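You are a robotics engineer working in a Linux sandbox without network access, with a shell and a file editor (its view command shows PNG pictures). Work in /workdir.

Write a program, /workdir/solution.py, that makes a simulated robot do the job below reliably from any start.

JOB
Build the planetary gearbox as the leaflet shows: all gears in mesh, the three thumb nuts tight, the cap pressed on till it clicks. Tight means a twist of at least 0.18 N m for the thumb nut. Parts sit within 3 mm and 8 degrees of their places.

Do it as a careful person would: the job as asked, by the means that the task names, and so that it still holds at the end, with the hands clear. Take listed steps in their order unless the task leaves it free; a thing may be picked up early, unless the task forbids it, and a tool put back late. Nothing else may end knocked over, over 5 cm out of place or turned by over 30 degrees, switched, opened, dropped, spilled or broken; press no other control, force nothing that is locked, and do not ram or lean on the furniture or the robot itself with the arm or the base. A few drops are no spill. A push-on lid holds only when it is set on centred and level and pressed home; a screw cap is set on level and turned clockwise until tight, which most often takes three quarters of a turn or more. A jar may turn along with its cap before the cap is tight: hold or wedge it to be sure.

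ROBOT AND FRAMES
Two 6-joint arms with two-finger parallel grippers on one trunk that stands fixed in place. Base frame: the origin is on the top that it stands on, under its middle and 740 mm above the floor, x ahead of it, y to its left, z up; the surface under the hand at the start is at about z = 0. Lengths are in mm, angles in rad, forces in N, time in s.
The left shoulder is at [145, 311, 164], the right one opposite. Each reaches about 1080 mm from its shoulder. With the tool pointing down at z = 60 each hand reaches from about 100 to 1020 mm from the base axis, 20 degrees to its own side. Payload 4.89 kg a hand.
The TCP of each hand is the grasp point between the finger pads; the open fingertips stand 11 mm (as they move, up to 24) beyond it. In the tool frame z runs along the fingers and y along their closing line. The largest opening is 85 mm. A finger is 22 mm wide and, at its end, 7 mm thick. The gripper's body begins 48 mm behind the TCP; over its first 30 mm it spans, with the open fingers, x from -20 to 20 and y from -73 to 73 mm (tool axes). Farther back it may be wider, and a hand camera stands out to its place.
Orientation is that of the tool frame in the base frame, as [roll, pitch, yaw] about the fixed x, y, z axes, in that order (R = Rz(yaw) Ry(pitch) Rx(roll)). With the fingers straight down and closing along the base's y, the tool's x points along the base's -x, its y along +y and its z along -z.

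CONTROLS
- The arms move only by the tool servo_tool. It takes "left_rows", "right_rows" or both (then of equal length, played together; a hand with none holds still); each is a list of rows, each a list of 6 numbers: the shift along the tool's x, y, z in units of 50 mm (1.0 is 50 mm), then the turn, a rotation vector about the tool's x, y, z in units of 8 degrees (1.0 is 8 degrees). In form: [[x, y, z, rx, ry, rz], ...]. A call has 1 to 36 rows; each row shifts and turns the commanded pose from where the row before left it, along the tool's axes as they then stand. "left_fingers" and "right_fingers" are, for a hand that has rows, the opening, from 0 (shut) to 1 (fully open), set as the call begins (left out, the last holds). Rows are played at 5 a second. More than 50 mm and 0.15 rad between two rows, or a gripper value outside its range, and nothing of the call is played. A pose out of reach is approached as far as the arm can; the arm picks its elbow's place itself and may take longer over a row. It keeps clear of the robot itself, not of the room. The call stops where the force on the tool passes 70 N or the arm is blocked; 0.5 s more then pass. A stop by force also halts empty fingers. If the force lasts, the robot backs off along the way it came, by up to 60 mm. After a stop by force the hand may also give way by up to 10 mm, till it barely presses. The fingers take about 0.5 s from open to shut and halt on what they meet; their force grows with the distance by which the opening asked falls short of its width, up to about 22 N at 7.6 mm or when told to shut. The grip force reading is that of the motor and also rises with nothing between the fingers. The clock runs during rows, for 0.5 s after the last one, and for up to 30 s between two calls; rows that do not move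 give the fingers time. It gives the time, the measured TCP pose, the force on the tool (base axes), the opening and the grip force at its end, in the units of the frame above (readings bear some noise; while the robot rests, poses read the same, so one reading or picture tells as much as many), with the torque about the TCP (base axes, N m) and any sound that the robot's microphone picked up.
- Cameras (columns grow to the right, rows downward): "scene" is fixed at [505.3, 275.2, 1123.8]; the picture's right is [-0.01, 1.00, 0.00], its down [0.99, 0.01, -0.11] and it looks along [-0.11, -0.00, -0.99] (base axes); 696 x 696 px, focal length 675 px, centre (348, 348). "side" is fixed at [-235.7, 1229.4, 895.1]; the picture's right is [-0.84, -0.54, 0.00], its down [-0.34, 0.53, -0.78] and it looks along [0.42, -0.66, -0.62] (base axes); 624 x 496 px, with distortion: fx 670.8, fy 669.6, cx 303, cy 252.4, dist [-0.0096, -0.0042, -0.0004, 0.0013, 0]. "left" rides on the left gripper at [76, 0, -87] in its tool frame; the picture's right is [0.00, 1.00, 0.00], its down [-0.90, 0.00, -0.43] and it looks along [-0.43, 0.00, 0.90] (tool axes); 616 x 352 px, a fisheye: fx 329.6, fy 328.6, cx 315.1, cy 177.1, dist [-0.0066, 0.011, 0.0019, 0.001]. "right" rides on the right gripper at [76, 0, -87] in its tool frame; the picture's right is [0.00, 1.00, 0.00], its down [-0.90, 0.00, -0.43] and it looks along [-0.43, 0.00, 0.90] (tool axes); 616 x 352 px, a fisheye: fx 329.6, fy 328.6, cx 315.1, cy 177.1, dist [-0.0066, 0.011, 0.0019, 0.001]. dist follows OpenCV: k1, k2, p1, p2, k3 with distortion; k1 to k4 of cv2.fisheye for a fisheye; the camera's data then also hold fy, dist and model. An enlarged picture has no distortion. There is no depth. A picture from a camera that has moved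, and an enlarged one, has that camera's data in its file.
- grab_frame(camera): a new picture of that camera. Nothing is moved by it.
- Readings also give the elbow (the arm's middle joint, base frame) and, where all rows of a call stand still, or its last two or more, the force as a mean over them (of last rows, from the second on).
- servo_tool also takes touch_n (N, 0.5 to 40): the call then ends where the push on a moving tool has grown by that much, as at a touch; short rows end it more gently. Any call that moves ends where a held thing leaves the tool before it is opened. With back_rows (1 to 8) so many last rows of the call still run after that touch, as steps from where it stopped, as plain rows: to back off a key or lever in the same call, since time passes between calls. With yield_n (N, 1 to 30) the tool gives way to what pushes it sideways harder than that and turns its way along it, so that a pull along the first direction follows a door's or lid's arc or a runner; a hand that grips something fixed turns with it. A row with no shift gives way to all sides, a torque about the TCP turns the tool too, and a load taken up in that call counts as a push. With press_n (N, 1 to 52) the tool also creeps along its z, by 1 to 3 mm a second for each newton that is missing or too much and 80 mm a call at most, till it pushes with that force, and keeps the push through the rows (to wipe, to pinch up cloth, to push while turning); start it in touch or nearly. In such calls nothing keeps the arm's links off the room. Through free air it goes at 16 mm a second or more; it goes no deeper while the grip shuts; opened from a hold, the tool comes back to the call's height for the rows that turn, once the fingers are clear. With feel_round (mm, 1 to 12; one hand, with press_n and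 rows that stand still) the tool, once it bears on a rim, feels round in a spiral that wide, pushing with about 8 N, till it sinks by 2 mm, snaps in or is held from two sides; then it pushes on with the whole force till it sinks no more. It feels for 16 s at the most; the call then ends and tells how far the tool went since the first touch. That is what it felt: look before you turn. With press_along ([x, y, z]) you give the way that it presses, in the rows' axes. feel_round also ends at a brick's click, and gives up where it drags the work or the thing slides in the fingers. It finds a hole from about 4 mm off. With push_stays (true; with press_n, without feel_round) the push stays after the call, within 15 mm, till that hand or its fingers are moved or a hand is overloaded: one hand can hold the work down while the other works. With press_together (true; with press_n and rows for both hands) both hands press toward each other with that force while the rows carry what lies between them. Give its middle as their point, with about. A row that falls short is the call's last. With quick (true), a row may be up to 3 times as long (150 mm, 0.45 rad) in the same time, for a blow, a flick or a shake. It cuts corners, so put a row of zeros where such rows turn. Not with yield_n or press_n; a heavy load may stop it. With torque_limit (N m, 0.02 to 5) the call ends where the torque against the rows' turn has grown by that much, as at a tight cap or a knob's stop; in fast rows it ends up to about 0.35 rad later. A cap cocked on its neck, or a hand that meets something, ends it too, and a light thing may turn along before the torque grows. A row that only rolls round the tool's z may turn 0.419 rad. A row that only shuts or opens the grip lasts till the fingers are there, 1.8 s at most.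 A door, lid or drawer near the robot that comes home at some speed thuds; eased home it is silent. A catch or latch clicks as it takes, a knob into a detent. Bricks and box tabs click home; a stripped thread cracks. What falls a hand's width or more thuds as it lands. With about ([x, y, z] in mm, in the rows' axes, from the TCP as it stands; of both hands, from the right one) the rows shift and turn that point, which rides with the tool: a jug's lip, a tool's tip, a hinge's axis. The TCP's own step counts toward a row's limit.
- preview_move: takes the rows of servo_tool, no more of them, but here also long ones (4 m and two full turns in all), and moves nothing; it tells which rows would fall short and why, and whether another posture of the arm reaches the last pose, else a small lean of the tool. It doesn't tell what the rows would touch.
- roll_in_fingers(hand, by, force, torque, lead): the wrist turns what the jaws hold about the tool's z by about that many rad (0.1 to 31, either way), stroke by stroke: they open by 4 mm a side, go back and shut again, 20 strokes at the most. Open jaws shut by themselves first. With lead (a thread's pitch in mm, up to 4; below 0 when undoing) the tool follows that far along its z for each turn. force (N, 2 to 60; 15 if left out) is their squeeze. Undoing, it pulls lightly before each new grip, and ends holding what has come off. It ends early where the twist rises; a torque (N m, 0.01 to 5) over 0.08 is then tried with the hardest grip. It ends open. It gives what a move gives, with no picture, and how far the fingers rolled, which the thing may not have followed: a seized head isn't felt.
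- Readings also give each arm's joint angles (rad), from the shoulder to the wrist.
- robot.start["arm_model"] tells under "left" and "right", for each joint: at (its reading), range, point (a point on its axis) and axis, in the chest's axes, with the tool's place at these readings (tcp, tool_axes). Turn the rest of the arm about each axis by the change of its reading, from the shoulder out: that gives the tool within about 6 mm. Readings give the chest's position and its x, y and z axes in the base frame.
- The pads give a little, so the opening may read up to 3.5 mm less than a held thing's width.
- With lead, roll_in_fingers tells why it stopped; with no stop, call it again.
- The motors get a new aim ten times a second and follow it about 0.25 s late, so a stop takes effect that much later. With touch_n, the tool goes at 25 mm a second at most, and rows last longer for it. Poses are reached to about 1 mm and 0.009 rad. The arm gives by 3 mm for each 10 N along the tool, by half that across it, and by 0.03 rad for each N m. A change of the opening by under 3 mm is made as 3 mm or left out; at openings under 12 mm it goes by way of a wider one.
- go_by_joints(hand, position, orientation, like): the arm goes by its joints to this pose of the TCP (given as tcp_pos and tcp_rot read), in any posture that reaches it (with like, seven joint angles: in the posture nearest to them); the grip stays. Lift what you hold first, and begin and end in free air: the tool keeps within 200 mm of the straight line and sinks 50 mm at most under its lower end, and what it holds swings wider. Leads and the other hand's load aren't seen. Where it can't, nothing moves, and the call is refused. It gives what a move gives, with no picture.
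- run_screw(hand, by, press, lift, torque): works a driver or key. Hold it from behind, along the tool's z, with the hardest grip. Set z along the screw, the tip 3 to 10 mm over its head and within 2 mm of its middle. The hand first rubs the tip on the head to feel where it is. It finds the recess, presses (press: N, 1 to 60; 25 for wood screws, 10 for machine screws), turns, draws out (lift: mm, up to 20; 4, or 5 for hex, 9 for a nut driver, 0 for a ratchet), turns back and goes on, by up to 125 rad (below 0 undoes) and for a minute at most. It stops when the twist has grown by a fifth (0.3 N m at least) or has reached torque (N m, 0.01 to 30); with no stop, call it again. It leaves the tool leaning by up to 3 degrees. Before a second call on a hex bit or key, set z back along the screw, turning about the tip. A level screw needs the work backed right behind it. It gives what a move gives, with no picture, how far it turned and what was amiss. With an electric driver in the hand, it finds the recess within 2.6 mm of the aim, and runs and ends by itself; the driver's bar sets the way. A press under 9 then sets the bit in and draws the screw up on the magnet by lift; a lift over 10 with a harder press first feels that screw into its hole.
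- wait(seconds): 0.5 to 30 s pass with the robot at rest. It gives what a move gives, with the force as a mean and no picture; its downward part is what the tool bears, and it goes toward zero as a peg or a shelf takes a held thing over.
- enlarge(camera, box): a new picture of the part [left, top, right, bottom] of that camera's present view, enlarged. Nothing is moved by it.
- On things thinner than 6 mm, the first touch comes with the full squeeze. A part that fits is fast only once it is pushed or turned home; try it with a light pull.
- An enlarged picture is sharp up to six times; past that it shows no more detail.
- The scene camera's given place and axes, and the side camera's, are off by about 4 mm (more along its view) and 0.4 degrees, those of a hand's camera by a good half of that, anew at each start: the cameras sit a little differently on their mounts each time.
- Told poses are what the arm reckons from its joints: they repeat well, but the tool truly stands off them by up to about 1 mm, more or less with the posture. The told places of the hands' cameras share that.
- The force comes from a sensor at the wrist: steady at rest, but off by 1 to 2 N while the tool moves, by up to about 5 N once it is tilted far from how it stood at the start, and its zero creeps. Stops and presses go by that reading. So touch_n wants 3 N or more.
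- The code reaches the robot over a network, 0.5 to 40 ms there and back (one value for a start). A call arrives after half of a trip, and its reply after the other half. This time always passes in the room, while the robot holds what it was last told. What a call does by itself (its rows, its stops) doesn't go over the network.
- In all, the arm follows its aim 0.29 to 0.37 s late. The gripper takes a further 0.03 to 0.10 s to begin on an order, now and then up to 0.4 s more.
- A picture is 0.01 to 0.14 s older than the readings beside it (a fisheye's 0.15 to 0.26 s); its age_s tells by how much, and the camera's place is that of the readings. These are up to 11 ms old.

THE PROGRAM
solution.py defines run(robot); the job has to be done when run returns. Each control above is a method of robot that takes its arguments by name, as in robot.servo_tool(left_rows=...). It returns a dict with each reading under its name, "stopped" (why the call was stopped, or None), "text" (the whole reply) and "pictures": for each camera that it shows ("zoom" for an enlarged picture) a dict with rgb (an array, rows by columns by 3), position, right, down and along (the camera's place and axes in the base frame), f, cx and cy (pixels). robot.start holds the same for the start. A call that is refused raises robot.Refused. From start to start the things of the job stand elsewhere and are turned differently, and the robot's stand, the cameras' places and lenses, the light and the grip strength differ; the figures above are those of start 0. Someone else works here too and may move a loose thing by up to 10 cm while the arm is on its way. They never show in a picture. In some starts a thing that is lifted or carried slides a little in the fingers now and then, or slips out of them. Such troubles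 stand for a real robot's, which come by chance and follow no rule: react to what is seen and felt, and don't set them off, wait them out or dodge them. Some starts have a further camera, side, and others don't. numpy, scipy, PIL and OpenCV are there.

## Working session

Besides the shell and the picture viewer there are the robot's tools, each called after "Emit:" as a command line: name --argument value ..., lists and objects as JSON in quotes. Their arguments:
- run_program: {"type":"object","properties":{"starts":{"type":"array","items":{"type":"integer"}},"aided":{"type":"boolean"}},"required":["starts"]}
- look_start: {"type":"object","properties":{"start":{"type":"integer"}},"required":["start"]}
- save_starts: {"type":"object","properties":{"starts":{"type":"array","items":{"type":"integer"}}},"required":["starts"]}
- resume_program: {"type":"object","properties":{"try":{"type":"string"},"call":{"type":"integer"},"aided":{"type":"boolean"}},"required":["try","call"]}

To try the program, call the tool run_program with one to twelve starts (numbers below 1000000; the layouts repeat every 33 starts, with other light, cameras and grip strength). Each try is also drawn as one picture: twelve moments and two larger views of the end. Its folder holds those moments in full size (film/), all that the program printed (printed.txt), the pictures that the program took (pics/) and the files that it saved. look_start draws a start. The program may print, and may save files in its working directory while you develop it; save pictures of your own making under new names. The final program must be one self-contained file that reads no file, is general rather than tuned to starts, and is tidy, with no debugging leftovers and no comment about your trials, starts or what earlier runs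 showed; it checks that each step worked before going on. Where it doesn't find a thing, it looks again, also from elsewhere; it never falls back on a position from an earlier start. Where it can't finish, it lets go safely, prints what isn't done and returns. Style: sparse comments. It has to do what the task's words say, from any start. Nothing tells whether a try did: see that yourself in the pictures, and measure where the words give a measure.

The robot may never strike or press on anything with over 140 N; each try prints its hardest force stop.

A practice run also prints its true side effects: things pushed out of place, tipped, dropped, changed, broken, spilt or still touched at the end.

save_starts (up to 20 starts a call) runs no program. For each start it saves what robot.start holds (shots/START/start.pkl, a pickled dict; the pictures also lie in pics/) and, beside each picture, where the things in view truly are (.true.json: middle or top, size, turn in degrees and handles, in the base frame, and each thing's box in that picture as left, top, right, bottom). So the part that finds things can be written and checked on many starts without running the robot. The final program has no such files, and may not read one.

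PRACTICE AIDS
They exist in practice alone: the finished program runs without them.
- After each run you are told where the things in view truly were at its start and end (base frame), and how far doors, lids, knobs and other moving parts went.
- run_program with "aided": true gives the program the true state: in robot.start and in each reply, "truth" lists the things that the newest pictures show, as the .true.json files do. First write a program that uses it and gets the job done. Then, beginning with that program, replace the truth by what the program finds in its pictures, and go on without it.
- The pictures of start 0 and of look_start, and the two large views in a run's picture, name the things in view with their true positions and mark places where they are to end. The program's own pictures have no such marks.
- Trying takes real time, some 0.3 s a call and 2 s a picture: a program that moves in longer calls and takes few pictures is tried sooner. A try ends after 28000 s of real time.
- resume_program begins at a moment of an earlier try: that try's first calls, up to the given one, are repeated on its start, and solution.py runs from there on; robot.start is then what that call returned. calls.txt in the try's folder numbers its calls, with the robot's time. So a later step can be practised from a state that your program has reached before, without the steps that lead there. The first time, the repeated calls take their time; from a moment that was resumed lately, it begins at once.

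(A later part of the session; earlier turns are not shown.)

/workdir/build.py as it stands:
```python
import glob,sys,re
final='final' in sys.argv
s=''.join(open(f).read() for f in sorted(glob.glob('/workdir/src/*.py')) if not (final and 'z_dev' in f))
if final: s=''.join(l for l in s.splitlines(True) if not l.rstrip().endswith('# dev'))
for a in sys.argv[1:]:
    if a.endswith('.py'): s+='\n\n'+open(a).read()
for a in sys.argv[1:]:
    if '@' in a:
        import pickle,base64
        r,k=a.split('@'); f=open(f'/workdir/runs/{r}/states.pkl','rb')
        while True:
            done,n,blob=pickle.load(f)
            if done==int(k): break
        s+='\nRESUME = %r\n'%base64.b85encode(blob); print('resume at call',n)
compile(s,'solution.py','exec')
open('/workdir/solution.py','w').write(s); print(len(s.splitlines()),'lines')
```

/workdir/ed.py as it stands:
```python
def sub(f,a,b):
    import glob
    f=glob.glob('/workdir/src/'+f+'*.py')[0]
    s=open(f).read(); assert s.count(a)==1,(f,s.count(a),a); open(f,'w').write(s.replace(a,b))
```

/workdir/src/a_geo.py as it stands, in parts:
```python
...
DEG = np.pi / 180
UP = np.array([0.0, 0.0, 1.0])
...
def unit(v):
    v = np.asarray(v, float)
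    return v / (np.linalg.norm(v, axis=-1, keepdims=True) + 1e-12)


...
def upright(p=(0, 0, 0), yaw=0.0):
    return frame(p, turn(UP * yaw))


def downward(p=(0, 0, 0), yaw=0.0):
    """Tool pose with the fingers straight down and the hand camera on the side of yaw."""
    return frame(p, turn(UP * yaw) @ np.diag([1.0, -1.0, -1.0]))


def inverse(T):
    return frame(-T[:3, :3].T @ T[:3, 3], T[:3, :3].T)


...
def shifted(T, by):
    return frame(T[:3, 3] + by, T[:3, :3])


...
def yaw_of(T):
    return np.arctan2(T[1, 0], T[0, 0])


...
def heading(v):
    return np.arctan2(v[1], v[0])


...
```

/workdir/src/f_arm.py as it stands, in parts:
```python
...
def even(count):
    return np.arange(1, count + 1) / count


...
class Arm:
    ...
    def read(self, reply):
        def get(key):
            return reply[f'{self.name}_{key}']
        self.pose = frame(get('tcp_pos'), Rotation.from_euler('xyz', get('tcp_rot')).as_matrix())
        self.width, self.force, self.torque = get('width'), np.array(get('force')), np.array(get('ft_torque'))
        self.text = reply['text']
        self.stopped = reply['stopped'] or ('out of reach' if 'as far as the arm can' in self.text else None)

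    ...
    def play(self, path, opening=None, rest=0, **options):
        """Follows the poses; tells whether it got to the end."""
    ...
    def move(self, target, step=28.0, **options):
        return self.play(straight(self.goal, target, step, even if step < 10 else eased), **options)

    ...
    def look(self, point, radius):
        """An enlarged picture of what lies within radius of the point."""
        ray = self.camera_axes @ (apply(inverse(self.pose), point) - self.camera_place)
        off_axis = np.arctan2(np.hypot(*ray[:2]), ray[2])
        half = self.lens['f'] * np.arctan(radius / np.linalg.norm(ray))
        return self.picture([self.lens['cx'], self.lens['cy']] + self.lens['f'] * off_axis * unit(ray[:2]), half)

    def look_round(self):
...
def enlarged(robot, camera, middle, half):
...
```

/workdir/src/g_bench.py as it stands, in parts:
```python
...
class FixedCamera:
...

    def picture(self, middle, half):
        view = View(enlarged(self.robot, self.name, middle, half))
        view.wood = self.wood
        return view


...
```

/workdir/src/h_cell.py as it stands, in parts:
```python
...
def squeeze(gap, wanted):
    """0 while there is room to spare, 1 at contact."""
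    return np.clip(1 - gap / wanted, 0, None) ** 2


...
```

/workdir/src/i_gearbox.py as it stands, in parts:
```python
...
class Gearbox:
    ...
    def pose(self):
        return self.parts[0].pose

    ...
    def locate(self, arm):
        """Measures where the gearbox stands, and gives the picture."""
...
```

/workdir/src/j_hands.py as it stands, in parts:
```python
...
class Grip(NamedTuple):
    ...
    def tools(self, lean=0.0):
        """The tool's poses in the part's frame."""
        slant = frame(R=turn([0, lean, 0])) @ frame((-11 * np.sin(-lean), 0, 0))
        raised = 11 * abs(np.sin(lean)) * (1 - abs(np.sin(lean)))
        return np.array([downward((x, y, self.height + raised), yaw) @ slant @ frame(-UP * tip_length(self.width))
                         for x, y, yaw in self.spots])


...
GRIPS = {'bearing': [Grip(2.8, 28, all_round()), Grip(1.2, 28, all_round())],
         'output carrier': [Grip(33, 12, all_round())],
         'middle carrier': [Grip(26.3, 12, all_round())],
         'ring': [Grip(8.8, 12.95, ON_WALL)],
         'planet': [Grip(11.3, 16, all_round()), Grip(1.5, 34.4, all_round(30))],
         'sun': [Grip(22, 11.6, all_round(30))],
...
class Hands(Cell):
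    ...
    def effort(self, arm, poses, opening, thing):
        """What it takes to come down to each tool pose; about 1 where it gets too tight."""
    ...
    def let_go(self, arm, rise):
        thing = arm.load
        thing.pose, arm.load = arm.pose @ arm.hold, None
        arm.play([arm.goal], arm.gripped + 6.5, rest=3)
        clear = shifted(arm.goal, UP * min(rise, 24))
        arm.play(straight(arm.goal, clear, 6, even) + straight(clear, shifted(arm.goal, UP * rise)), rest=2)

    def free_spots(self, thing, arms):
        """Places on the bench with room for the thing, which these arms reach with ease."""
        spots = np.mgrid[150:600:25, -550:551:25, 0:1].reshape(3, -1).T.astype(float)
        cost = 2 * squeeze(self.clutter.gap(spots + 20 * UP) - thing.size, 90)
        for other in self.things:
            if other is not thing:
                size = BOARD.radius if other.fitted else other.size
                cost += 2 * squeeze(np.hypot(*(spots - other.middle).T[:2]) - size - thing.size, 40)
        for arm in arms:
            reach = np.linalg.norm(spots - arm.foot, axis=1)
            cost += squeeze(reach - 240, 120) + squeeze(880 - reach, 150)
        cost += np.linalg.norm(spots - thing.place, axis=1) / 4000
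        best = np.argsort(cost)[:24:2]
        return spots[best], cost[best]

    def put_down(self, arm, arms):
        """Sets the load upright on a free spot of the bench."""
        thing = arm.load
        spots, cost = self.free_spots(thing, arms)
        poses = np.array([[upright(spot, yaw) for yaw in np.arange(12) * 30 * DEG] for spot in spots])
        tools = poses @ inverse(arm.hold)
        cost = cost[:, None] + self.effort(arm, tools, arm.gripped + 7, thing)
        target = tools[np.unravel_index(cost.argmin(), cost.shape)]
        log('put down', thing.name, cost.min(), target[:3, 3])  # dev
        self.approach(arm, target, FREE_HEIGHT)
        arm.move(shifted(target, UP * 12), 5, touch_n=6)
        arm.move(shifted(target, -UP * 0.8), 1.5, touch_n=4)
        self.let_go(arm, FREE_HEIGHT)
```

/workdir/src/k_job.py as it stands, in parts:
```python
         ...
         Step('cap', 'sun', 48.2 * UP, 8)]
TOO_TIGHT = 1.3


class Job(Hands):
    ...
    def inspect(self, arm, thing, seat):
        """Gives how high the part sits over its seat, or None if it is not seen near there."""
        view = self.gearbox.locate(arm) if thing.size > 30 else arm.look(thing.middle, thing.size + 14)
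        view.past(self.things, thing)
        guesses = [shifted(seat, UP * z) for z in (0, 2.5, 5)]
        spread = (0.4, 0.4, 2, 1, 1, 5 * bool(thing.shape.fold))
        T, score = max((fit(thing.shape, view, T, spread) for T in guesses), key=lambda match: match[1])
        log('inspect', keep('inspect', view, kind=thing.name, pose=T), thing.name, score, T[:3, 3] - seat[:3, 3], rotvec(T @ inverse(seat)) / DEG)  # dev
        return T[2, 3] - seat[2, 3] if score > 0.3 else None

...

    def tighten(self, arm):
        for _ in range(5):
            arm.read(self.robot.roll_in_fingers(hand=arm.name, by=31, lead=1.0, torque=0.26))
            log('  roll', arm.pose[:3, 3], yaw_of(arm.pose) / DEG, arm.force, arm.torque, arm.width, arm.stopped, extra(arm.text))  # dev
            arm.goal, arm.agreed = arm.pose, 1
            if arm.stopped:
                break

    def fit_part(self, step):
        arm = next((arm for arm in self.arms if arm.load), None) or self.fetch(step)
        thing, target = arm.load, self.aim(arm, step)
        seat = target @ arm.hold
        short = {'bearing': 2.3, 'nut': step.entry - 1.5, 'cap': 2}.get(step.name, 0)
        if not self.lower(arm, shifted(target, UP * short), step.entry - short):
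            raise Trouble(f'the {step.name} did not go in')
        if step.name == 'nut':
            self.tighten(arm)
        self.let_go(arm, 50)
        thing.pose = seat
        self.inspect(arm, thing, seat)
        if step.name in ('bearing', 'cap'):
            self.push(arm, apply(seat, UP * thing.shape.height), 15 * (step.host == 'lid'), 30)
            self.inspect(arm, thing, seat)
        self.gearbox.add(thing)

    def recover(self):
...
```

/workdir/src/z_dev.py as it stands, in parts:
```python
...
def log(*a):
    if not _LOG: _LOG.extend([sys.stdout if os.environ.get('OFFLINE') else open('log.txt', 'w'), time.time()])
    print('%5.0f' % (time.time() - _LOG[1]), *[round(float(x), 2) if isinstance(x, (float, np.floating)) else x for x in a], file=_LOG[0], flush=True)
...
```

View /workdir/view/m.png

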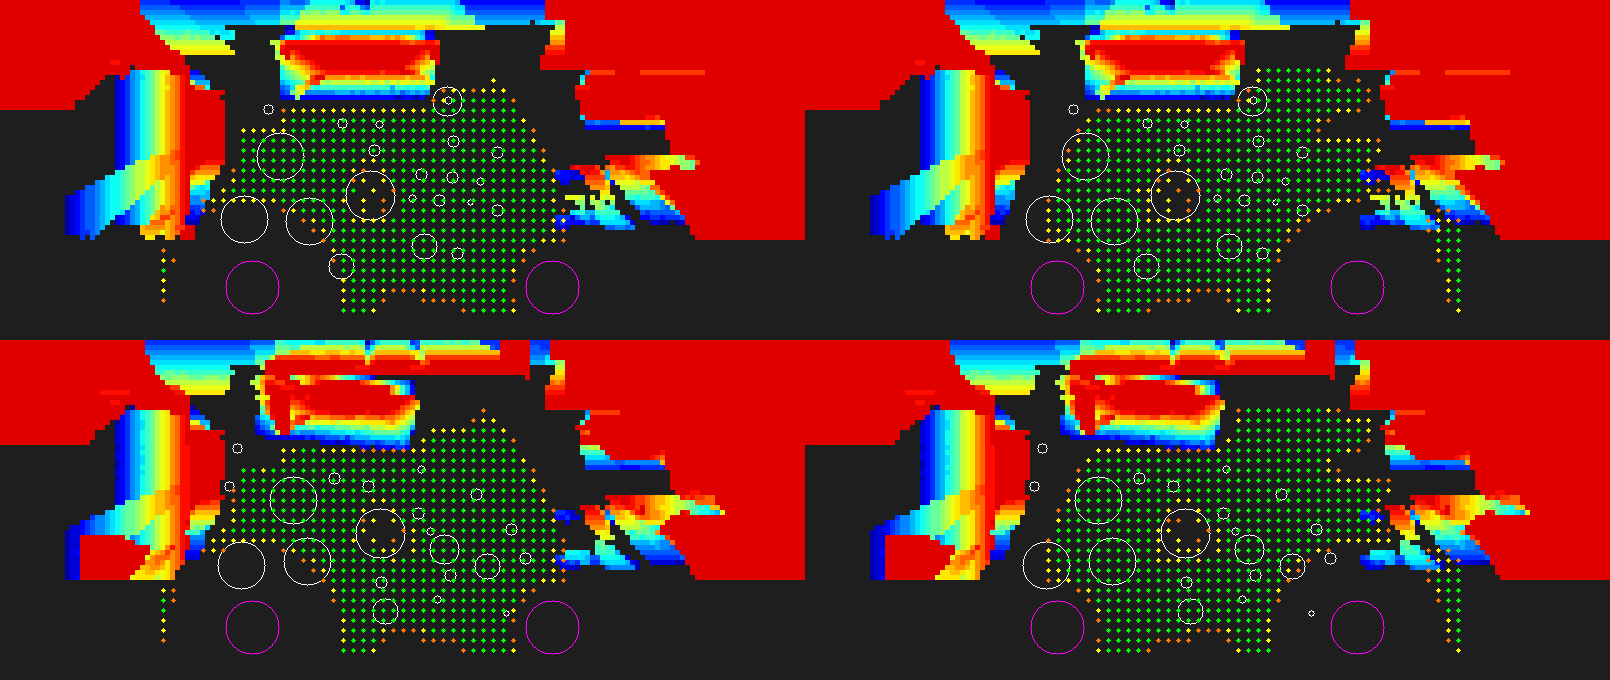

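```bash
cd /workdir && python3 - <<'E'
from ed import sub
sub('f_',"""        return self.picture([self.lens['cx'], self.lens['cy']] + self.lens['f'] * off_axis * unit(ray[:2]), half)
""","""        middle = [self.lens['cx'], self.lens['cy']] + self.lens['f'] * off_axis * unit(ray[:2])
        return self.picture(middle, half, 5.5 * ray[2])
""")
sub('f_',"""    def picture(self, middle, half):
        picture = enlarged(self.robot, self.name, middle, half)
""","""    def picture(self, middle, half, longest_focus=np.inf):
        picture = enlarged(self.robot, self.name, middle, half)
        if picture['f'] > longest_focus:
            k = longest_focus / picture['f']
            picture = {**picture, **{key: k * picture[key] for key in ('f', 'cx', 'cy')},
                       'rgb': cv2.resize(picture['rgb'], None, fx=k, fy=k, interpolation=cv2.INTER_AREA)}
""")
sub('j_',"""    def put_down(self, arm, arms):
        \"\"\"Sets the load upright on a free spot of the bench.\"\"\"
        thing = arm.load
        spots, cost = self.free_spots(thing, arms)
""","""    def put_down(self, arm, fitter):
        \"\"\"Sets the load upright on a free spot of the bench, where the fitter can take it.\"\"\"
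        thing, grip = arm.load, GRIPS[arm.load.name][0]
        spots, cost = self.free_spots(thing, {arm, fitter})
""")
sub('j_',"""        target = tools[np.unravel""","""        cost += self.effort(fitter, poses[:, :, None] @ grip.tools(), grip.width + 13, thing).min(2)
        target = tools[np.unravel""")
sub('j_',"""            reach = np.linalg.norm(spots - arm.foot, axis=1)
            cost += squeeze(reach - 240, 120) + squeeze(880 - reach, 150)
""","""            poses = [downward(spot + 25 * UP, heading(spot - arm.foot) - arm.side * np.pi / 2) for spot in spots]
            cost += self.strain(arm, poses, 30, 5, thing) + squeeze(np.linalg.norm(spots - arm.foot, axis=1) - 240, 120)
""")
s=open('src/k_job.py').read()
a=s.index("    def tighten"); b=s.index("    def fit_part")
s=s[:a]+'''    def stroke_range(self, arm):
        """How far the wrist can turn back and on, in whole lobes of the nut."""
        ends = []
        for way in (-1, 1):
            angles = way * LOBE * np.arange(25) / 3
            strain = self.strain(arm, [arm.goal @ upright(yaw=a) for a in angles], 34, 5, arm.load)
            fine = np.logical_and.accumulate(strain < max(strain[0], 0.3) + 0.3)
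            ends.append(angles[fine][::3][-1])
        return ends

    def tighten(self, arm):
        start, (back, on) = arm.goal, self.stroke_range(arm)
        log('range', back / DEG, on / DEG)  # dev

        def turning(a, b, depth, pace=0.4):
            return [start @ upright(UP * depth, a + t * (b - a)) for t in np.r_[0, even(int(abs(b - a) / pace) + 1)]]
        angle, turned = 0.0, 0.0
        for _ in range(30):
            depth = turned / (2 * np.pi)
            ran = arm.play(turning(angle, on, depth + 1.5), torque_limit=0.08)
            reached = on if ran else angle - 0.1 + (yaw_of(inverse(start) @ arm.pose) - angle + 0.1) % (2 * np.pi)
            turned += reached - angle
            log('  stroke', turned, arm.torque)  # dev
            if not ran:
                break
            angle = back
            arm.play(turning(on, on, turned / (2 * np.pi)), 33, rest=1)
            arm.play(turning(on, back, turned / (2 * np.pi)))
            arm.play([arm.goal], 0, rest=1)
        for k in range(14):
            arm.play([arm.goal @ upright(yaw=0.04)], rest=1)
            log('  creep', yaw_of(arm.pose) / DEG, arm.torque)  # dev
            if abs(arm.torque[2]) > 0.45:
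                break

'''+s[b:]
s=s.replace("TOO_TIGHT = 1.3\n","TOO_TIGHT = 1.3\nLOBE = np.pi / 4\n")
s=s.replace("""        if step.name == 'nut':
            self.tighten(arm)
        self.let_go(arm, 50)
""","""        if step.name == 'nut':
            arm.move(target, 1, touch_n=4)
            log('  nut on', arm.pose[:3, 3] - target[:3, 3])  # dev
            self.tighten(arm)
        self.let_go(arm, 50)
        if step.name == 'nut':
            seat = inverse(self.gearbox.pose) @ seat
            self.gearbox.locate(arm)
            seat = self.gearbox.pose @ seat
""")
s=s.replace("guesses = [shifted(seat, UP * z) for z in (0, 2.5, 5)]","guesses = [seat @ upright(UP * z, a * DEG) for z in (0, 2.5, 5) for a in (range(0, 45, 9) if thing.name == 'nut' else [0])]")
open('src/k_job.py','w').write(s)
E
python3 build.py 012_start1@14; grep -E " hold | gearbox | turn | host " runs/012_start1/log.txt | cut -c7-190 | head -90
```

```text
resume at call 395
1671 lines
hold 57 bearing 0.61 0.61 [-0.4  -0.08  0.   -0.02 -0.49  0.  ] [-0.52 -0.08  0.17 -0.03 -0.71  0.  ]
hold 58 bearing 0.62 0.62 [-0.09 -0.03  0.22 -0.01  0.06 -0.  ] [-0.34 -0.04  0.6  -0.04 -0.22 -0.  ]
gearbox 59 0.86 [319.71  90.97  -0.01] -89.11 moved [ 0.27  0.68 -0.11]
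hold 65 output carrier 0.8 0.8 [ 0.18  0.01 -0.    0.31 -0.07  0.27] [ 0.21  0.01 -0.06  0.4  -0.09  0.3 ]
hold 66 output carrier 0.76 0.76 [ 0.08 -0.03 -0.11  0.05  0.04 -0.  ] [ 0.09 -0.03 -0.14  0.08  0.04  0.01]
gearbox 67 0.86 [319.49  91.08  -0.22] -89.12 moved [-0.22  0.12 -0.21]
gearbox 68 0.88 [319.72  91.03   0.03] -89.12 moved [ 0.24 -0.05  0.26]
hold 73 ring 0.75 0.74 [-0.33  0.21  0.24 -0.   -0.1   0.04] [-0.36  0.22  0.37 -0.08 -0.08  0.02]
hold 74 ring 0.73 0.73 [ 0.03  0.06 -0.01  0.12 -0.02 -0.  ] [ 0.04  0.06 -0.04  0.14 -0.02  0.  ]
gearbox 75 0.83 [319.76  90.83   0.22] -89.22 moved [ 0.04 -0.21  0.19]
gearbox 76 0.78 [319.53  91.16   0.07] -89.15 moved [-0.23  0.33 -0.15]
hold 81 planet 0.42 0.42 [-0.12 -0.14  0.29  0.09  0.17  0.  ] [-0.31 -0.14  0.59  0.21  0.23  0.1 ]
hold 82 planet 0.44 0.45 [-0.06 -0.06 -0.01  0.11 -0.15  0.26] [-0.1  -0.06  0.06  0.19 -0.22  0.3 ]
gearbox 83 0.76 [319.86  90.42  -0.18] -88.99 moved [ 0.33 -0.74 -0.25]
  turn output carrier 0.14 0.82 321
  turn output carrier -0.02 0.83 321
  host output carrier 0.86 [-0.26 -0.16  0.03] 0.05 c 0.12
hold 88 planet 0.47 0.47 [-0.02 -0.13  0.16  0.2  -0.    0.01] [-0.2  -0.13  0.43  0.38 -0.13  0.15]
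hold 89 planet 0.52 0.53 [ 0.07  0.06 -0.17  0.05 -0.16 -0.13] [ 0.16  0.06 -0.3   0.11 -0.17 -0.06]
gearbox 90 0.78 [319.67  91.07  -0.02] -89.21 moved [-0.19  0.65  0.16]
  turn output carrier 0.07 0.77 218
  turn output carrier 0.01 0.77 219
  host output carrier 0.83 [-0.18  0.05  0.02] -0.0 c 0.2
hold 95 planet 0.47 0.47 [-0.13 -0.17  0.16 -0.08 -0.02  0.05] [-0.29 -0.17  0.4  -0.13 -0.04  0.01]
hold 96 planet 0.45 0.44 [-0.    0.01 -0.06 -0.07 -0.15  0.07] [-0.05  0.    0.02 -0.14 -0.16  0.05]
gearbox 97 0.72 [319.29  91.3   -0.09] -88.82 moved [-0.38  0.22 -0.06]
  turn output carrier 0.32 0.52 786
  turn output carrier 0.02 0.52 793
  host output carrier 0.82 [ 0.07 -0.69  0.02] 0.65 c 0.53
hold 102 middle carrier 0.78 0.78 [-0.02 -0.03  0.12 -0.   -0.07  0.26] [-0.03 -0.02  0.14 -0.01 -0.07  0.25]
hold 103 middle carrier 0.75 0.75 [ 0.1  -0.01 -0.11  0.03  0.1  -0.04] [ 0.11 -0.01 -0.14  0.05  0.09 -0.03]
gearbox 104 0.7 [319.2   91.69  -0.17] -89.17 moved [-0.09  0.39 -0.09]
  turn output carrier -0.21 0.63 721
  turn output carrier -0.01 0.63 725
  host output carrier 0.82 [ 0.41 -0.63 -0.  ] 0.02 c 0.31
gearbox 105 0.7 [319.23  91.42  -0.07] -89.15 moved [ 0.03 -0.26  0.11]
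hold 110 ring 0.72 0.72 [-0.2   0.09  0.35  0.02 -0.05 -0.16] [-0.26  0.1   0.52 -0.08 -0.02 -0.2 ]
hold 111 ring 0.72 0.72 [ 0.03 -0.02  0.04  0.05  0.04  0.01] [ 0.03 -0.01  0.04  0.05  0.04  0.02]
gearbox 112 0.69 [319.01  90.7   -0.15] -88.91 moved [-0.22 -0.72 -0.08]
gearbox 113 0.63 [319.29  90.46   0.08] -88.75 moved [ 0.28 -0.25  0.22]
hold 118 planet 0.47 0.47 [-0.01 -0.1   0.07  0.18  0.   -0.09] [-0.06 -0.1   0.14  0.33 -0.03 -0.01]
hold 119 planet 0.48 0.48 [ 0.02 -0.05 -0.04  0.16 -0.27  0.16] [ 0.06 -0.05 -0.12  0.27 -0.31  0.22]
gearbox 120 0.69 [318.79  90.42   0.16] -89.0 moved [-0.5  -0.04  0.09]
  turn middle carrier 0.18 0.71 148
  turn middle carrier -0.03 0.71 148
  host middle carrier 0.74 [ 0.16 -0.24 -0.01] -0.04 c 1.35
hold 125 planet 0.44 0.44 [-0.02 -0.13  0.16  0.2   0.1  -0.18] [-0.18 -0.13  0.39  0.37 -0.   -0.1 ]
hold 126 planet 0.44 0.44 [-0.06 -0.04  0.03  0.16 -0.16  0.29] [-0.06 -0.03  0.03  0.32 -0.12  0.37]
gearbox 127 0.54 [319.46  90.24   0.02] -88.99 moved [ 0.67 -0.18 -0.15]
  turn middle carrier -0.03 0.74 576
  turn middle carrier 0.0 0.74 576
  host middle carrier 0.83 [-0.32  0.11  0.04] -0.22 c 1.32
hold 133 planet 0.47 0.47 [-0.24 -0.11 -0.04 -0.16  0.04  0.18] [-0.24 -0.11 -0.04 -0.27  0.06  0.14]
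hold 134 planet 0.46 0.46 [ 0.13  0.02 -0.23 -0.1   0.09 -0.26] [ 0.34  0.02 -0.54 -0.19  0.23 -0.3 ]
gearbox 135 0.58 [319.92  90.33   0.36] -88.88 moved [0.46 0.09 0.34]
  turn middle carrier 0.1 0.54 803
  turn middle carrier -0.0 0.54 804
  host middle carrier 0.79 [-0.63  0.23  0.04] -0.28 c 1.42
hold 140 sun 0.52 0.52 [ 0.1  -0.03 -0.04 -0.12  0.11 -0.01] [ 0.25 -0.04 -0.26 -0.12 -0.01  0.03]
hold 141 sun 0.55 0.54 [ 0.14 -0.02 -0.15  0.12 -0.08  0.07] [ 0.42 -0.03 -0.57  0.15 -0.3   0.14]
gearbox 142 0.61 [319.16  89.9    0.39] -88.95 moved [-0.76 -0.43  0.03]
  turn middle carrier 0.04 0.58 725
  turn middle carrier 0.0 0.58 723
  host middle carrier 0.71 [ 0.45  0.42 -0.02] -0.23 c 1.46
hold 147 lid 0.82 0.82 [ 0.04 -0.01 -0.08 -0.02 -0.07 -0.01] [ 0.04 -0.01 -0.09 -0.02 -0.07 -0.01]
hold 148 lid 0.77 0.77 [-0.05  0.   -0.02  0.03  0.02  0.04] [-0.05  0.   -0.02  0.03  0.02  0.05]
gearbox 149 0.63 [319.54  90.2    0.51] -88.95 moved [0.38 0.29 0.12]
gearbox 150 0.7 [319.02  90.59   0.94] -89.15 moved [-0.52  0.39  0.43]
hold 155 bearing 0.61 0.61 [-0.3  -0.04  0.04 -0.1  -0.19 -0.  ] [-0.24 -0.06 -0.11 -0.33  0.02 -0.  ]
hold 159 bearing 0.6 0.6 [-0.18 -0.06  0.13 -0.13 -0.35 -0.  ] [-0.38 -0.06  0.42 -0.33 -0.62 -0.  ]
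hold 160 bearing 0.59 0.61 [-0.08 -0.01  0.07 -0.01 -0.13  0.  ] [-0.53  0.02  0.77  0.76  0.44  0.02]
gearbox 161 0.8 [319.    90.63   0.78] -89.38 moved [-0.02  0.04 -0.16]
hold 167 nut 0.52 0.52 [-0.15 -0.15 -0.11 -0.18  0.02  0.05] [-0.12 -0.14 -0.14 -0.37  0.06 -0.03]
hold 168 nut 0.51 0.51 [ 0.03  0.01 -0.04 -0.08  0.   -0.02] [ 0.04  0.01 -0.05 -0.15  0.02 -0.06]
gearbox 169 0.71 [318.67  90.78   1.09] -89.42 moved [-0.33  0.15  0.31]
hold 174 nut 0.45 0.44 [ 0.07 -0.08 -0.15  0.18 -0.03 -0.1 ] [ 0.11 -0.1  -0.21  0.37  0.01 -0.03]
hold 175 nut 0.46 0.46 [-0.03 -0.02  0.05  0.08  0.01  0.05] [-0.04 -0.03  0.06  0.18  0.01  0.09]
gearbox 176 0.27 [318.8   91.     1.21] -89.28 moved [0.13 0.22 0.13]
gearbox 177 0.74 [322.13  91.24   0.5 ] -89.32 moved [ 3.45  0.46 -0.58]
hold 182 nut 0.5 0.5 [-0.04 -0.09 -0.13 -0.02  0.18  0.05] [-0.   -0.09 -0.18 -0.04  0.23  0.05]
hold 183 nut 0.49 0.49 [ 0.05  0.01 -0.08 -0.03  0.02 -0.04] [ 0.07  0.01 -0.11 -0.06  0.05 -0.05]
gearbox 184 0.55 [321.98  91.65   0.43] -88.97 moved [-0.15  0.42 -0.08]
hold 189 crank 0.79 0.79 [ 0.5  -0.09  0.54  0.21  0.05  0.38] [ 0.43 -0.1   0.64  0.25  0.02  0.37]
hold 190 crank 0.76 0.76 [ 0.07  0.01 -0.08  0.04  0.03 -0.01] [ 0.08  0.01 -0.09  0.06  0.04 -0.02]
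gearbox 191 0.2 [321.93  91.56   0.41] -89.11 moved [-0.05 -0.1  -0.02]
gearbox 192 0.72 [320.87  85.58   0.7 ] -92.57 moved [-1.11 -6.08  0.27]
  turn sun 0.0 0.0 0
  turn sun 0.0 0.0 0
  host sun 0.0 [0. 0. 0.] 0.0 c 65.85
gearbox 193 0.79 [321.25  86.13   0.57] -93.04 moved [ 0.38  0.56 -0.13]
```

Emit:
resume_program --try "012_start1" --call 395

```text
start 1: the program ran to its end; ended at 1088 s after 213 calls; force stops 0; side effects: none; picture: runs/013_start1/film.png
truly, at the start (base frame, mm): gearbox base middle [325.0, 91.0, 54.0], turned -89.0 degrees; ring gear middle [255.0, 263.0, 12.0], turned -93.0 degrees; ring gear middle [258.0, 452.0, 12.0], turned -27.0 degrees; output carrier middle [119.0, 181.0, 24.0], turned -164.0 degrees; middle carrier middle [173.0, -52.0, 20.0], turned -150.0 degrees; planet gear middle [369.0, -137.0, 9.0], turned 149.0 degrees; planet gear middle [444.0, 83.0, 9.0], turned 175.0 degrees; planet gear middle [470.0, -140.0, 9.0], turned -58.0 degrees; planet gear middle [440.0, -260.0, 9.0], turned 110.0 degrees; planet gear middle [280.0, -264.0, 9.0], turned -44.0 degrees; planet gear middle [306.0, -99.0, 9.0], turned -163.0 degrees; sun gear middle [159.0, -150.0, 28.0], turned -136.0 degrees; gearbox lid middle [429.0, 353.0, 8.0], turned -7.0 degrees; ball bearing middle [560.0, 377.0, 4.0], turned -59.0 degrees; ball bearing middle [519.0, 172.0, 4.0], turned -17.0 degrees; gearbox crank middle [592.0, -141.0, 16.0], turned -73.0 degrees
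truly, at the end (base frame, mm): gearbox base middle [324.0, 87.0, 54.0], turned -93.0 degrees; ring gear middle [315.0, 82.0, 59.0], turned 147.0 degrees; ring gear middle [325.0, 87.0, 83.0], turned -93.0 degrees; output carrier middle [322.0, 81.0, 45.0], turned 28.0 degrees; middle carrier middle [322.0, 81.0, 72.0], turned 29.0 degrees; planet gear middle [332.0, 61.0, 85.0], turned 40.0 degrees; planet gear middle [334.0, 113.0, 61.0], turned 102.0 degrees; planet gear middle [334.0, 113.0, 85.0], turned 129.0 degrees; planet gear middle [288.0, 88.0, 85.0], turned 69.0 degrees; planet gear middle [332.0, 61.0, 61.0], turned 42.0 degrees; planet gear middle [288.0, 88.0, 61.0], turned 131.0 degrees; sun gear middle [318.0, 87.0, 104.0], turned 153.0 degrees; gearbox lid middle [315.0, 93.0, 102.0], turned 27.0 degrees; ball bearing middle [318.0, 87.0, 109.0], turned -32.0 degrees; ball bearing middle [318.0, 87.0, 43.0], turned 42.0 degrees; gearbox crank middle [319.0, 71.0, 129.0], turned -88.0 degrees
```

```bash
cd /workdir; grep -E "STEP|TROUBLE|lower|pushed|inspect|stroke|creep|range|nut on" runs/013_start1/log.txt | cut -c1-200 | sed 's/np.float64//g'; sed -n '/nut on/,/creep/p' runs/013_start1/log.txt | head -9 | cut -c1-250; grep -B2 -m1 creep runs/013_start1/log.txt | cut -c1-400;  tail -16 runs/013_start1/log.txt | cut -c1-330
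```

```text
    0 === STEP 14 nut call 395
   44   lower 0 left [-0.6   0.15 -0.42]
   50   nut on [0.3  0.25 6.08]
   50 range -0.0 270.0
   67   stroke 4.71 [0.12 0.   0.03]
   97   stroke 9.42 [0.   0.09 0.03]
  131   stroke 14.14 [ 0.03 -0.02  0.04]
  159   stroke 18.85 [-0.02 -0.07  0.04]
  186   stroke 23.56 [0.04 0.13 0.03]
  209   stroke 24.24 [ 0.   -0.01  0.01]
  214   creep -121.7 [0.05 0.04 0.04]
  219   creep -124.1 [-0.07  0.    0.02]
  224   creep -126.39 [-0.05 -0.01  0.03]
  231   creep -128.8 [-0.1  -0.01  0.03]
  238   creep -130.92 [-0.06 -0.03  0.03]
  245   creep -133.21 [-0.06 -0.05  0.03]
  253   creep -135.73 [-0.08  0.06  0.03]
  260   creep -137.68 [-0.02 -0.06  0.04]
  268   creep -140.32 [-0.11 -0.03  0.03]
  275   creep -142.38 [-0.09 -0.04  0.04]
  283   creep -144.79 [ 0.08 -0.06  0.04]
  290   creep -146.79 [0.05 0.05 0.04]
  297   creep -149.31 [ 0.03 -0.04  0.03]
  303   creep -151.6 [-0.03  0.    0.04]
  315 inspect 8 nut 0.94 [ 0.39 -0.21  1.39] [ 0.03 -0.02 21.06]
  315 === STEP 15 nut call 452
  357   lower 0 left [ 0.01  0.56 -0.42]
  366   nut on [-0.29  0.56  5.18]
  366 range -135.0 135.0
  381   stroke 2.36 [0.06 0.06 0.05]
  409   stroke 7.07 [0.13 0.   0.05]
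  463   stroke 11.71 [-0.09  0.11 -0.01]
  473   creep 25.32 [-0.08 -0.07  0.05]
  480   creep 22.92 [-0.07  0.06  0.06]
  486   creep 20.68 [0.01 0.01 0.06]
  491   creep 18.22 [-0.01  0.02  0.06]
  498   creep 16.21 [-0.06 -0.02  0.06]
  504   creep 13.69 [-0.14 -0.02  0.05]
  511   creep 11.57 [-0.07 -0.04  0.05]
  517   creep 9.11 [ 0.01 -0.04  0.05]
  524   creep 6.88 [-0.04 -0.01  0.05]
  530   creep 4.53 [-0.07  0.02  0.05]
  536   creep 2.41 [-0.06 -0.04  0.05]
  543   creep 0.0 [-0.14  0.01  0.05]
  549   creep -2.23 [-0.03  0.11  0.04]
  557   creep -4.76 [-0.07  0.01  0.05]
  567 inspect 16 nut 0.88 [ 0.11 -0.1   3.4 ] [ 0.18  0.34 17.17]
  567 === STEP 16 nut call 496
  612   lower 0 left [-0.67 -0.86 -0.61]
  619   nut on [-0.67 -0.96  5.59]
  619 range -315.0 0.0
  624   stroke 0.0 [0.01 0.02 0.01]
  653   stroke 5.5 [0.17 0.2  0.02]
  683   stroke 11.0 [0.04 0.26 0.02]
  714   stroke 16.49 [0.17 0.07 0.03]
  751   stroke 21.99 [0.12 0.08 0.03]
  787   stroke 27.49 [0.23 0.35 0.02]
  829   stroke 32.99 [0.18 0.3  0.03]
  881   stroke 38.16 [ 0.09  0.37 -0.06]
  888   creep 88.01 [0.15 0.1  0.03]
  894   creep 85.71 [0.2  0.05 0.04]
  900   creep 83.71 [0.22 0.02 0.03]
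  905   creep 81.19 [0.14 0.04 0.1 ]
  910   creep 78.9 [ 0.05 -0.01  0.04]
  915   creep 76.72 [0.13 0.04 0.12]
  921   creep 74.2 [0.09 0.07 0.1 ]
  927   creep 72.31 [0.22 0.27 0.05]
  935   creep 69.9 [0.14 0.14 0.07]
  945   creep 67.27 [0.24 0.21 0.05]
  957   creep 65.09 [0.1  0.08 0.13]
  969   creep 62.62 [ 0.13 -0.02  0.06]
  981   creep 60.62 [ 0.16 -0.18  0.14]
  992   creep 58.21 [ 0.27  0.3  -0.06]
 1007 inspect 24 nut 0.93 [-2.09 -2.   -0.08] [ 0.23 -0.31 35.84]
 1007 === STEP 17 crank call 562
 1078   lower 0 left [-0.62 -0.29 -0.04]
 1091 inspect 33 crank 0.59 [-0.39 -0.54  1.46] [ 0.36  0.45 -0.48]
 1091 === STEP 18 cap call 583
 1164   lower 0 left [ 0.02 -0.25 -1.17]
 1181 inspect 40 cap 0.89 [-0.01 -0.05  0.64] [ 1.82 -0.11  0.01]
 1234   pushed [ 1.11  0.98 -0.33]
 1245 inspect 41 cap 0.9 [-0.12  0.34 -0.65] [ 0.1   0.47 -0.  ]
   50   nut on [0.3  0.25 6.08]
   50 range -0.0 270.0
   67   play left 13 {'torque_limit': 0.08} [379.   91.8 135.5] err [0.55 0.34 0.51] F [ 2.3 -0.7 -1.3] w 25.5  
   67   stroke 4.71 [0.12 0.   0.03]
   71   play left 3 {'left_fingers': 0.38823529411764707} [378.4  91.6 137.1] err [-0.05  0.13  1.36] F [ 0.5  0.  -0.5] w 33.1  
   75   play left 13 {} [378.3  91.5 137. ] err [-0.15  0.03  1.26] F [0.  0.2 0.7] w 33.1  
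   81   play left 2 {'left_fingers': 0.0} [379.1  91.4 137. ] err [ 0.67 -0.07  1.1 ] F [2.1 0.7 1. ] w 25.5  
   97   play left 13 {'torque_limit': 0.08} [378.8  91.3 136.2] err [ 0.35 -0.16  1.96] F [ 3.8 -0.6  2. ] w 25.5  
   97   stroke 9.42 [0.   0.09 0.03]
  209   stroke 24.24 [ 0.   -0.01  0.01]
  214   play left 2 {} [379.5  91.5 132.8] err [0.1 0.  0. ] F [ 0.5 -0.5  0. ] w 25.5  
  214   creep -121.7 [0.05 0.04 0.04]
 1148   turn sun -1.05 0.52 272
 1148   turn sun 0.08 0.52 272
 1148   host sun 0.85 [-0.24 -0.36  0.  ] -0.0 c 64.87
 1153   play right 4 {} [317.9  86.2 164.1] err [ 0.02 -0.25  0.33] F [ 0.  -1.3  0.1] w 17.5  
 1164   play right 6 {'touch_n': 9} [317.9  86.2 151.6] err [ 0.02 -0.25 -0.37] F [ 0.7 -1.   1.8] w 17.5  
 1164   lower 0 left [ 0.02 -0.25 -1.17]
 1173   play right 4 {'right_fingers': 0.28823529411764703} [317.9  86.2 151.6] err [ 0.02 -0.22 -0.32] F [ 0.7 -0.9  1.7] w 24.7  
 1178   play right 8 {} [317.9  86.2 202.2] err [ 0.02 -0.19  0.32] F [ 0.6 -1.5 -0.1] w 24.7  
 1181 inspect 40 cap 0.89 [-0.01 -0.05  0.64] [ 1.82 -0.11  0.01]
 1184   play right 4 {'right_fingers': 0.0} [318.   86.2 185.4] err [ 0.11 -0.32  0.27] F [ 0.3 -0.8  0.8] w 0.0  
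 1188   play right 4 {'touch_n': 6} [318.1  86.2 167.5] err [ 0.21 -0.32 -0.63] F [ 1.2 -1.5  1.2] w 0.0  
 1201   play right 8 {'touch_n': 5} [318.4  86.6 161.5] err [0.51 0.08 5.37] F [-0.2 -0.7  2.4] w 0.0 stopped in row 8 (right hand): the force on the tool changed by as much as was asked; the commanded pose now lies on the row's line, as far along as the tool got stopped in row 8 (right hand): the force on the tool changed by as
 1234   play right 10 {'press_n': 30} [319.   87.5 159.8] err [ 1.03  0.99 -1.79] F [-1.2 -2.3 30.4] w 0.0  heard: snap
 1234   pushed [ 1.11  0.98 -0.33]
 1243   play right 4 {} [317.9  86.1 201.5] err [ 0.01 -0.42 -3.63] F [ 1.2 -1.4  0.1] w 0.0  
 1245 inspect 41 cap 0.9 [-0.12  0.34 -0.65] [ 0.1   0.47 -0.  ]
```

```bash
cd /workdir && sed -n '/stroke 27.49/,/inspect 24/p' runs/013_start1/log.txt | cut -c1-260; grep -B1 -E "stroke (24.24|11.71)" runs/013_start1/log.txt | cut -c1-500; ls runs/013_start1; grep -n roll runs/012_start1/calls.txt -B1 | head -8
```

```text
  787   stroke 27.49 [0.23 0.35 0.02]
  791   play right 3 {'right_fingers': 0.38823529411764707} [288.2  36.8 132.3] err [ 0.17  0.04 -0.44] F [ 0.9 -0.6  0.6] w 33.1  
  794   play right 15 {} [288.1  36.9 132.7] err [ 0.07  0.14 -0.04] F [ 0.8 -1.5  0.3] w 33.1  
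  799   play right 2 {'right_fingers': 0.0} [288.2  36.7 132.8] err [ 0.16 -0.08  0.07] F [ 0.8 -1.6  1. ] w 25.5  
  829   play right 15 {'torque_limit': 0.08} [287.8  37.1 131.9] err [-0.24  0.34  0.66] F [-2.5 -0.2  3.9] w 25.5  
  829   stroke 32.99 [0.18 0.3  0.03]
  836   play right 3 {'right_fingers': 0.38823529411764707} [287.7  37.1 131.9] err [-0.33  0.34  0.04] F [ 0.2 -0.6  0.6] w 33.1  
  841   play right 15 {} [288.6  36.8 131.5] err [ 0.57  0.04 -0.36] F [ 0.7 -1.1  0.5] w 33.1  
  849   play right 2 {'right_fingers': 0.0} [288.6  36.8 131.7] err [ 0.5   0.03 -0.12] F [ 0.3 -1.   1.3] w 25.5  
  881   play right 15 {'torque_limit': 0.08} [287.5  37.1 130.8] err [-0.54  0.34  0.44] F [ 1.  -1.2  0.1] w 25.5 stopped in row 15 (right hand): the torque grew by the amount asked; the commanded pose is now the measured one stopped in row 15 (right hand): t
  881   stroke 38.16 [ 0.09  0.37 -0.06]
  888   play right 2 {} [287.5  37.1 130.8] err [-0.47  0.3   0.38] F [ 0.6 -1.3  0.5] w 25.5  
  888   creep 88.01 [0.15 0.1  0.03]
  894   play right 2 {} [287.6  37.1 130.8] err [0.1 0.  0. ] F [ 1.  -1.4 -0.6] w 25.5  
  894   creep 85.71 [0.2  0.05 0.04]
  900   play right 2 {} [287.6  37.1 130.8] err [0.05 0.   0.  ] F [ 0.8 -1.6  0.6] w 25.5  
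  900   creep 83.71 [0.22 0.02 0.03]
  905   play right 2 {} [287.7  37.1 130.8] err [0.13 0.   0.  ] F [ 0.3 -0.9  0.5] w 25.5  
  905   creep 81.19 [0.14 0.04 0.1 ]
  910   play right 2 {} [287.7  37.1 130.8] err [0.1 0.  0. ] F [ 0.3 -1.3  0.7] w 25.5  
  910   creep 78.9 [ 0.05 -0.01  0.04]
  915   play right 2 {} [287.8  37.  130.8] err [ 0.18 -0.1   0.  ] F [ 0.  -0.8  1.4] w 25.5  
  915   creep 76.72 [0.13 0.04 0.12]
  921   play right 2 {} [287.8  37.  130.8] err [ 0.15 -0.08  0.  ] F [ 0.2 -1.2  0.6] w 25.5  
  921   creep 74.2 [0.09 0.07 0.1 ]
  927   play right 2 {} [287.8  37.  130.8] err [ 0.13 -0.07  0.  ] F [ 1.4 -0.1  0.8] w 25.5  
  927   creep 72.31 [0.22 0.27 0.05]
  935   play right 2 {} [287.7  37.  130.8] err [ 0.01 -0.06  0.  ] F [ 0.8 -1.3  0.7] w 25.5  
  935   creep 69.9 [0.14 0.14 0.07]
  945   play right 2 {} [287.5  37.  130.8] err [-0.19 -0.05  0.  ] F [-0.9 -0.9  1. ] w 25.5  
  945   creep 67.27 [0.24 0.21 0.05]
  957   play right 2 {} [287.5  36.9 130.8] err [-0.17 -0.15  0.  ] F [-0.5  0.2 -0.1] w 25.5  
  957   creep 65.09 [0.1  0.08 0.13]
  969   play right 2 {} [287.4  36.9 130.8] err [-0.24 -0.13  0.  ] F [ 0.8 -1.5 -0.1] w 25.5  
  969   creep 62.62 [ 0.13 -0.02  0.06]
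  981   play right 2 {} [287.1  36.9 130.7] err [-0.51 -0.11 -0.1 ] F [-0.6 -1.8  0.7] w 25.5  
  981   creep 60.62 [ 0.16 -0.18  0.14]
  992   play right 2 {} [287.   37.4 130.7] err [-0.55  0.4  -0.09] F [-1.6 -4.   0.6] w 25.5  
  992   creep 58.21 [ 0.27  0.3  -0.06]
  999   play right 4 {'right_fingers': 0.3635294117647059} [287.9  37.  130.7] err [ 0.35  0.   -0.09] F [ 0.6 -1.   0.7] w 31.2  
 1002   play right 8 {} [287.8  37.  181.5] err [0.21 0.   0.72] F [ 0.7 -1.1 -0.1] w 31.2  
 1005 gearbox 23 0.45 [317.91  90.88   0.81] -89.38 moved [-0.04 -0.22  0.09]
 1007 inspect 24 nut 0.93 [-2.09 -2.   -0.08] [ 0.23 -0.31 35.84]
  209   play left 13 {'torque_limit': 0.08} [379.4  91.5 132.8] err [0.94 0.05 1.56] F [ 0.8 -0.1  0.6] w 25.5 stopped in row 4 (left hand): the torque grew by the amount asked; the commanded pose is now the measured one stopped in row 4 (left hand): the torque grew by the amount asked; the commanded pose is now the measured one
  209   stroke 24.24 [ 0.   -0.01  0.01]
--
  463   play left 13 {'torque_limit': 0.08} [288.5 143.3 134.4] err [0.34 0.66 0.54] F [1.  0.8 1.1] w 25.5 stopped in row 13 (left hand): the torque grew by the amount asked; the commanded pose is now the measured one stopped in row 13 (left hand): the torque grew by the amount asked; the commanded pose is now the measured one
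  463   stroke 11.71 [-0.09  0.11 -0.01]
calls.txt
film
film.png
log.txt
pics
printed.txt
solution.py
states.pkl
views.pkl
412-412 743.4 s servo_tool
413:413 811.6 s roll_in_fingers
414:414 876.7 s roll_in_fingers
415:415 923.9 s roll_in_fingers
--
437-437 964.1 s servo_tool
438:438 1024.9 s roll_in_fingers
439:439 1087.0 s roll_in_fingers
```

```bash
cd /workdir && sed -n '1,2p;143,170p' runs/013_start1/calls.txt | tr '\n' ';'; wc -l runs/013_start1/calls.txt; sed -n '538,562p' runs/013_start1/calls.txt | tr '\n' ';'
```

```text
1 1.9 s servo_tool;2 3.8 s servo_tool;143 227.9 s servo_tool;144 230.2 s servo_tool;145 230.2 s enlarge;146 238.4 s servo_tool;147 242.8 s servo_tool;148 242.8 s preview_move;149 242.8 s enlarge;150 242.9 s enlarge;151 246.7 s servo_tool;152 246.7 s enlarge;153 248.9 s servo_tool;154 250.6 s servo_tool;155 253.2 s servo_tool;156 253.2 s enlarge;157 260.3 s servo_tool;158 265.0 s servo_tool;159 265.0 s preview_move;160 265.0 s enlarge;161 265.1 s enlarge;162 266.9 s servo_tool;163 270.0 s servo_tool;164 271.7 s servo_tool;165 274.1 s servo_tool;166 274.1 s enlarge;167 280.2 s servo_tool;168 287.1 s servo_tool;169 287.1 s preview_move;170 287.1 s enlarge;608 runs/013_start1/calls.txt
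538 976.8 s servo_tool;539 978.0 s servo_tool;540 983.1 s servo_tool;541 984.8 s servo_tool;542 988.5 s servo_tool;543 989.8 s servo_tool;544 994.7 s servo_tool;545 995.8 s servo_tool;546 996.9 s servo_tool;547 998.0 s servo_tool;548 999.1 s servo_tool;549 1000.2 s servo_tool;550 1001.4 s servo_tool;551 1002.5 s servo_tool;552 1003.6 s servo_tool;553 1004.7 s servo_tool;554 1005.8 s servo_tool;555 1006.9 s servo_tool;556 1008.0 s servo_tool;557 1009.1 s servo_tool;558 1010.2 s servo_tool;559 1011.9 s servo_tool;560 1014.2 s servo_tool;561 1014.2 s enlarge;562 1014.3 s enlarge;
```

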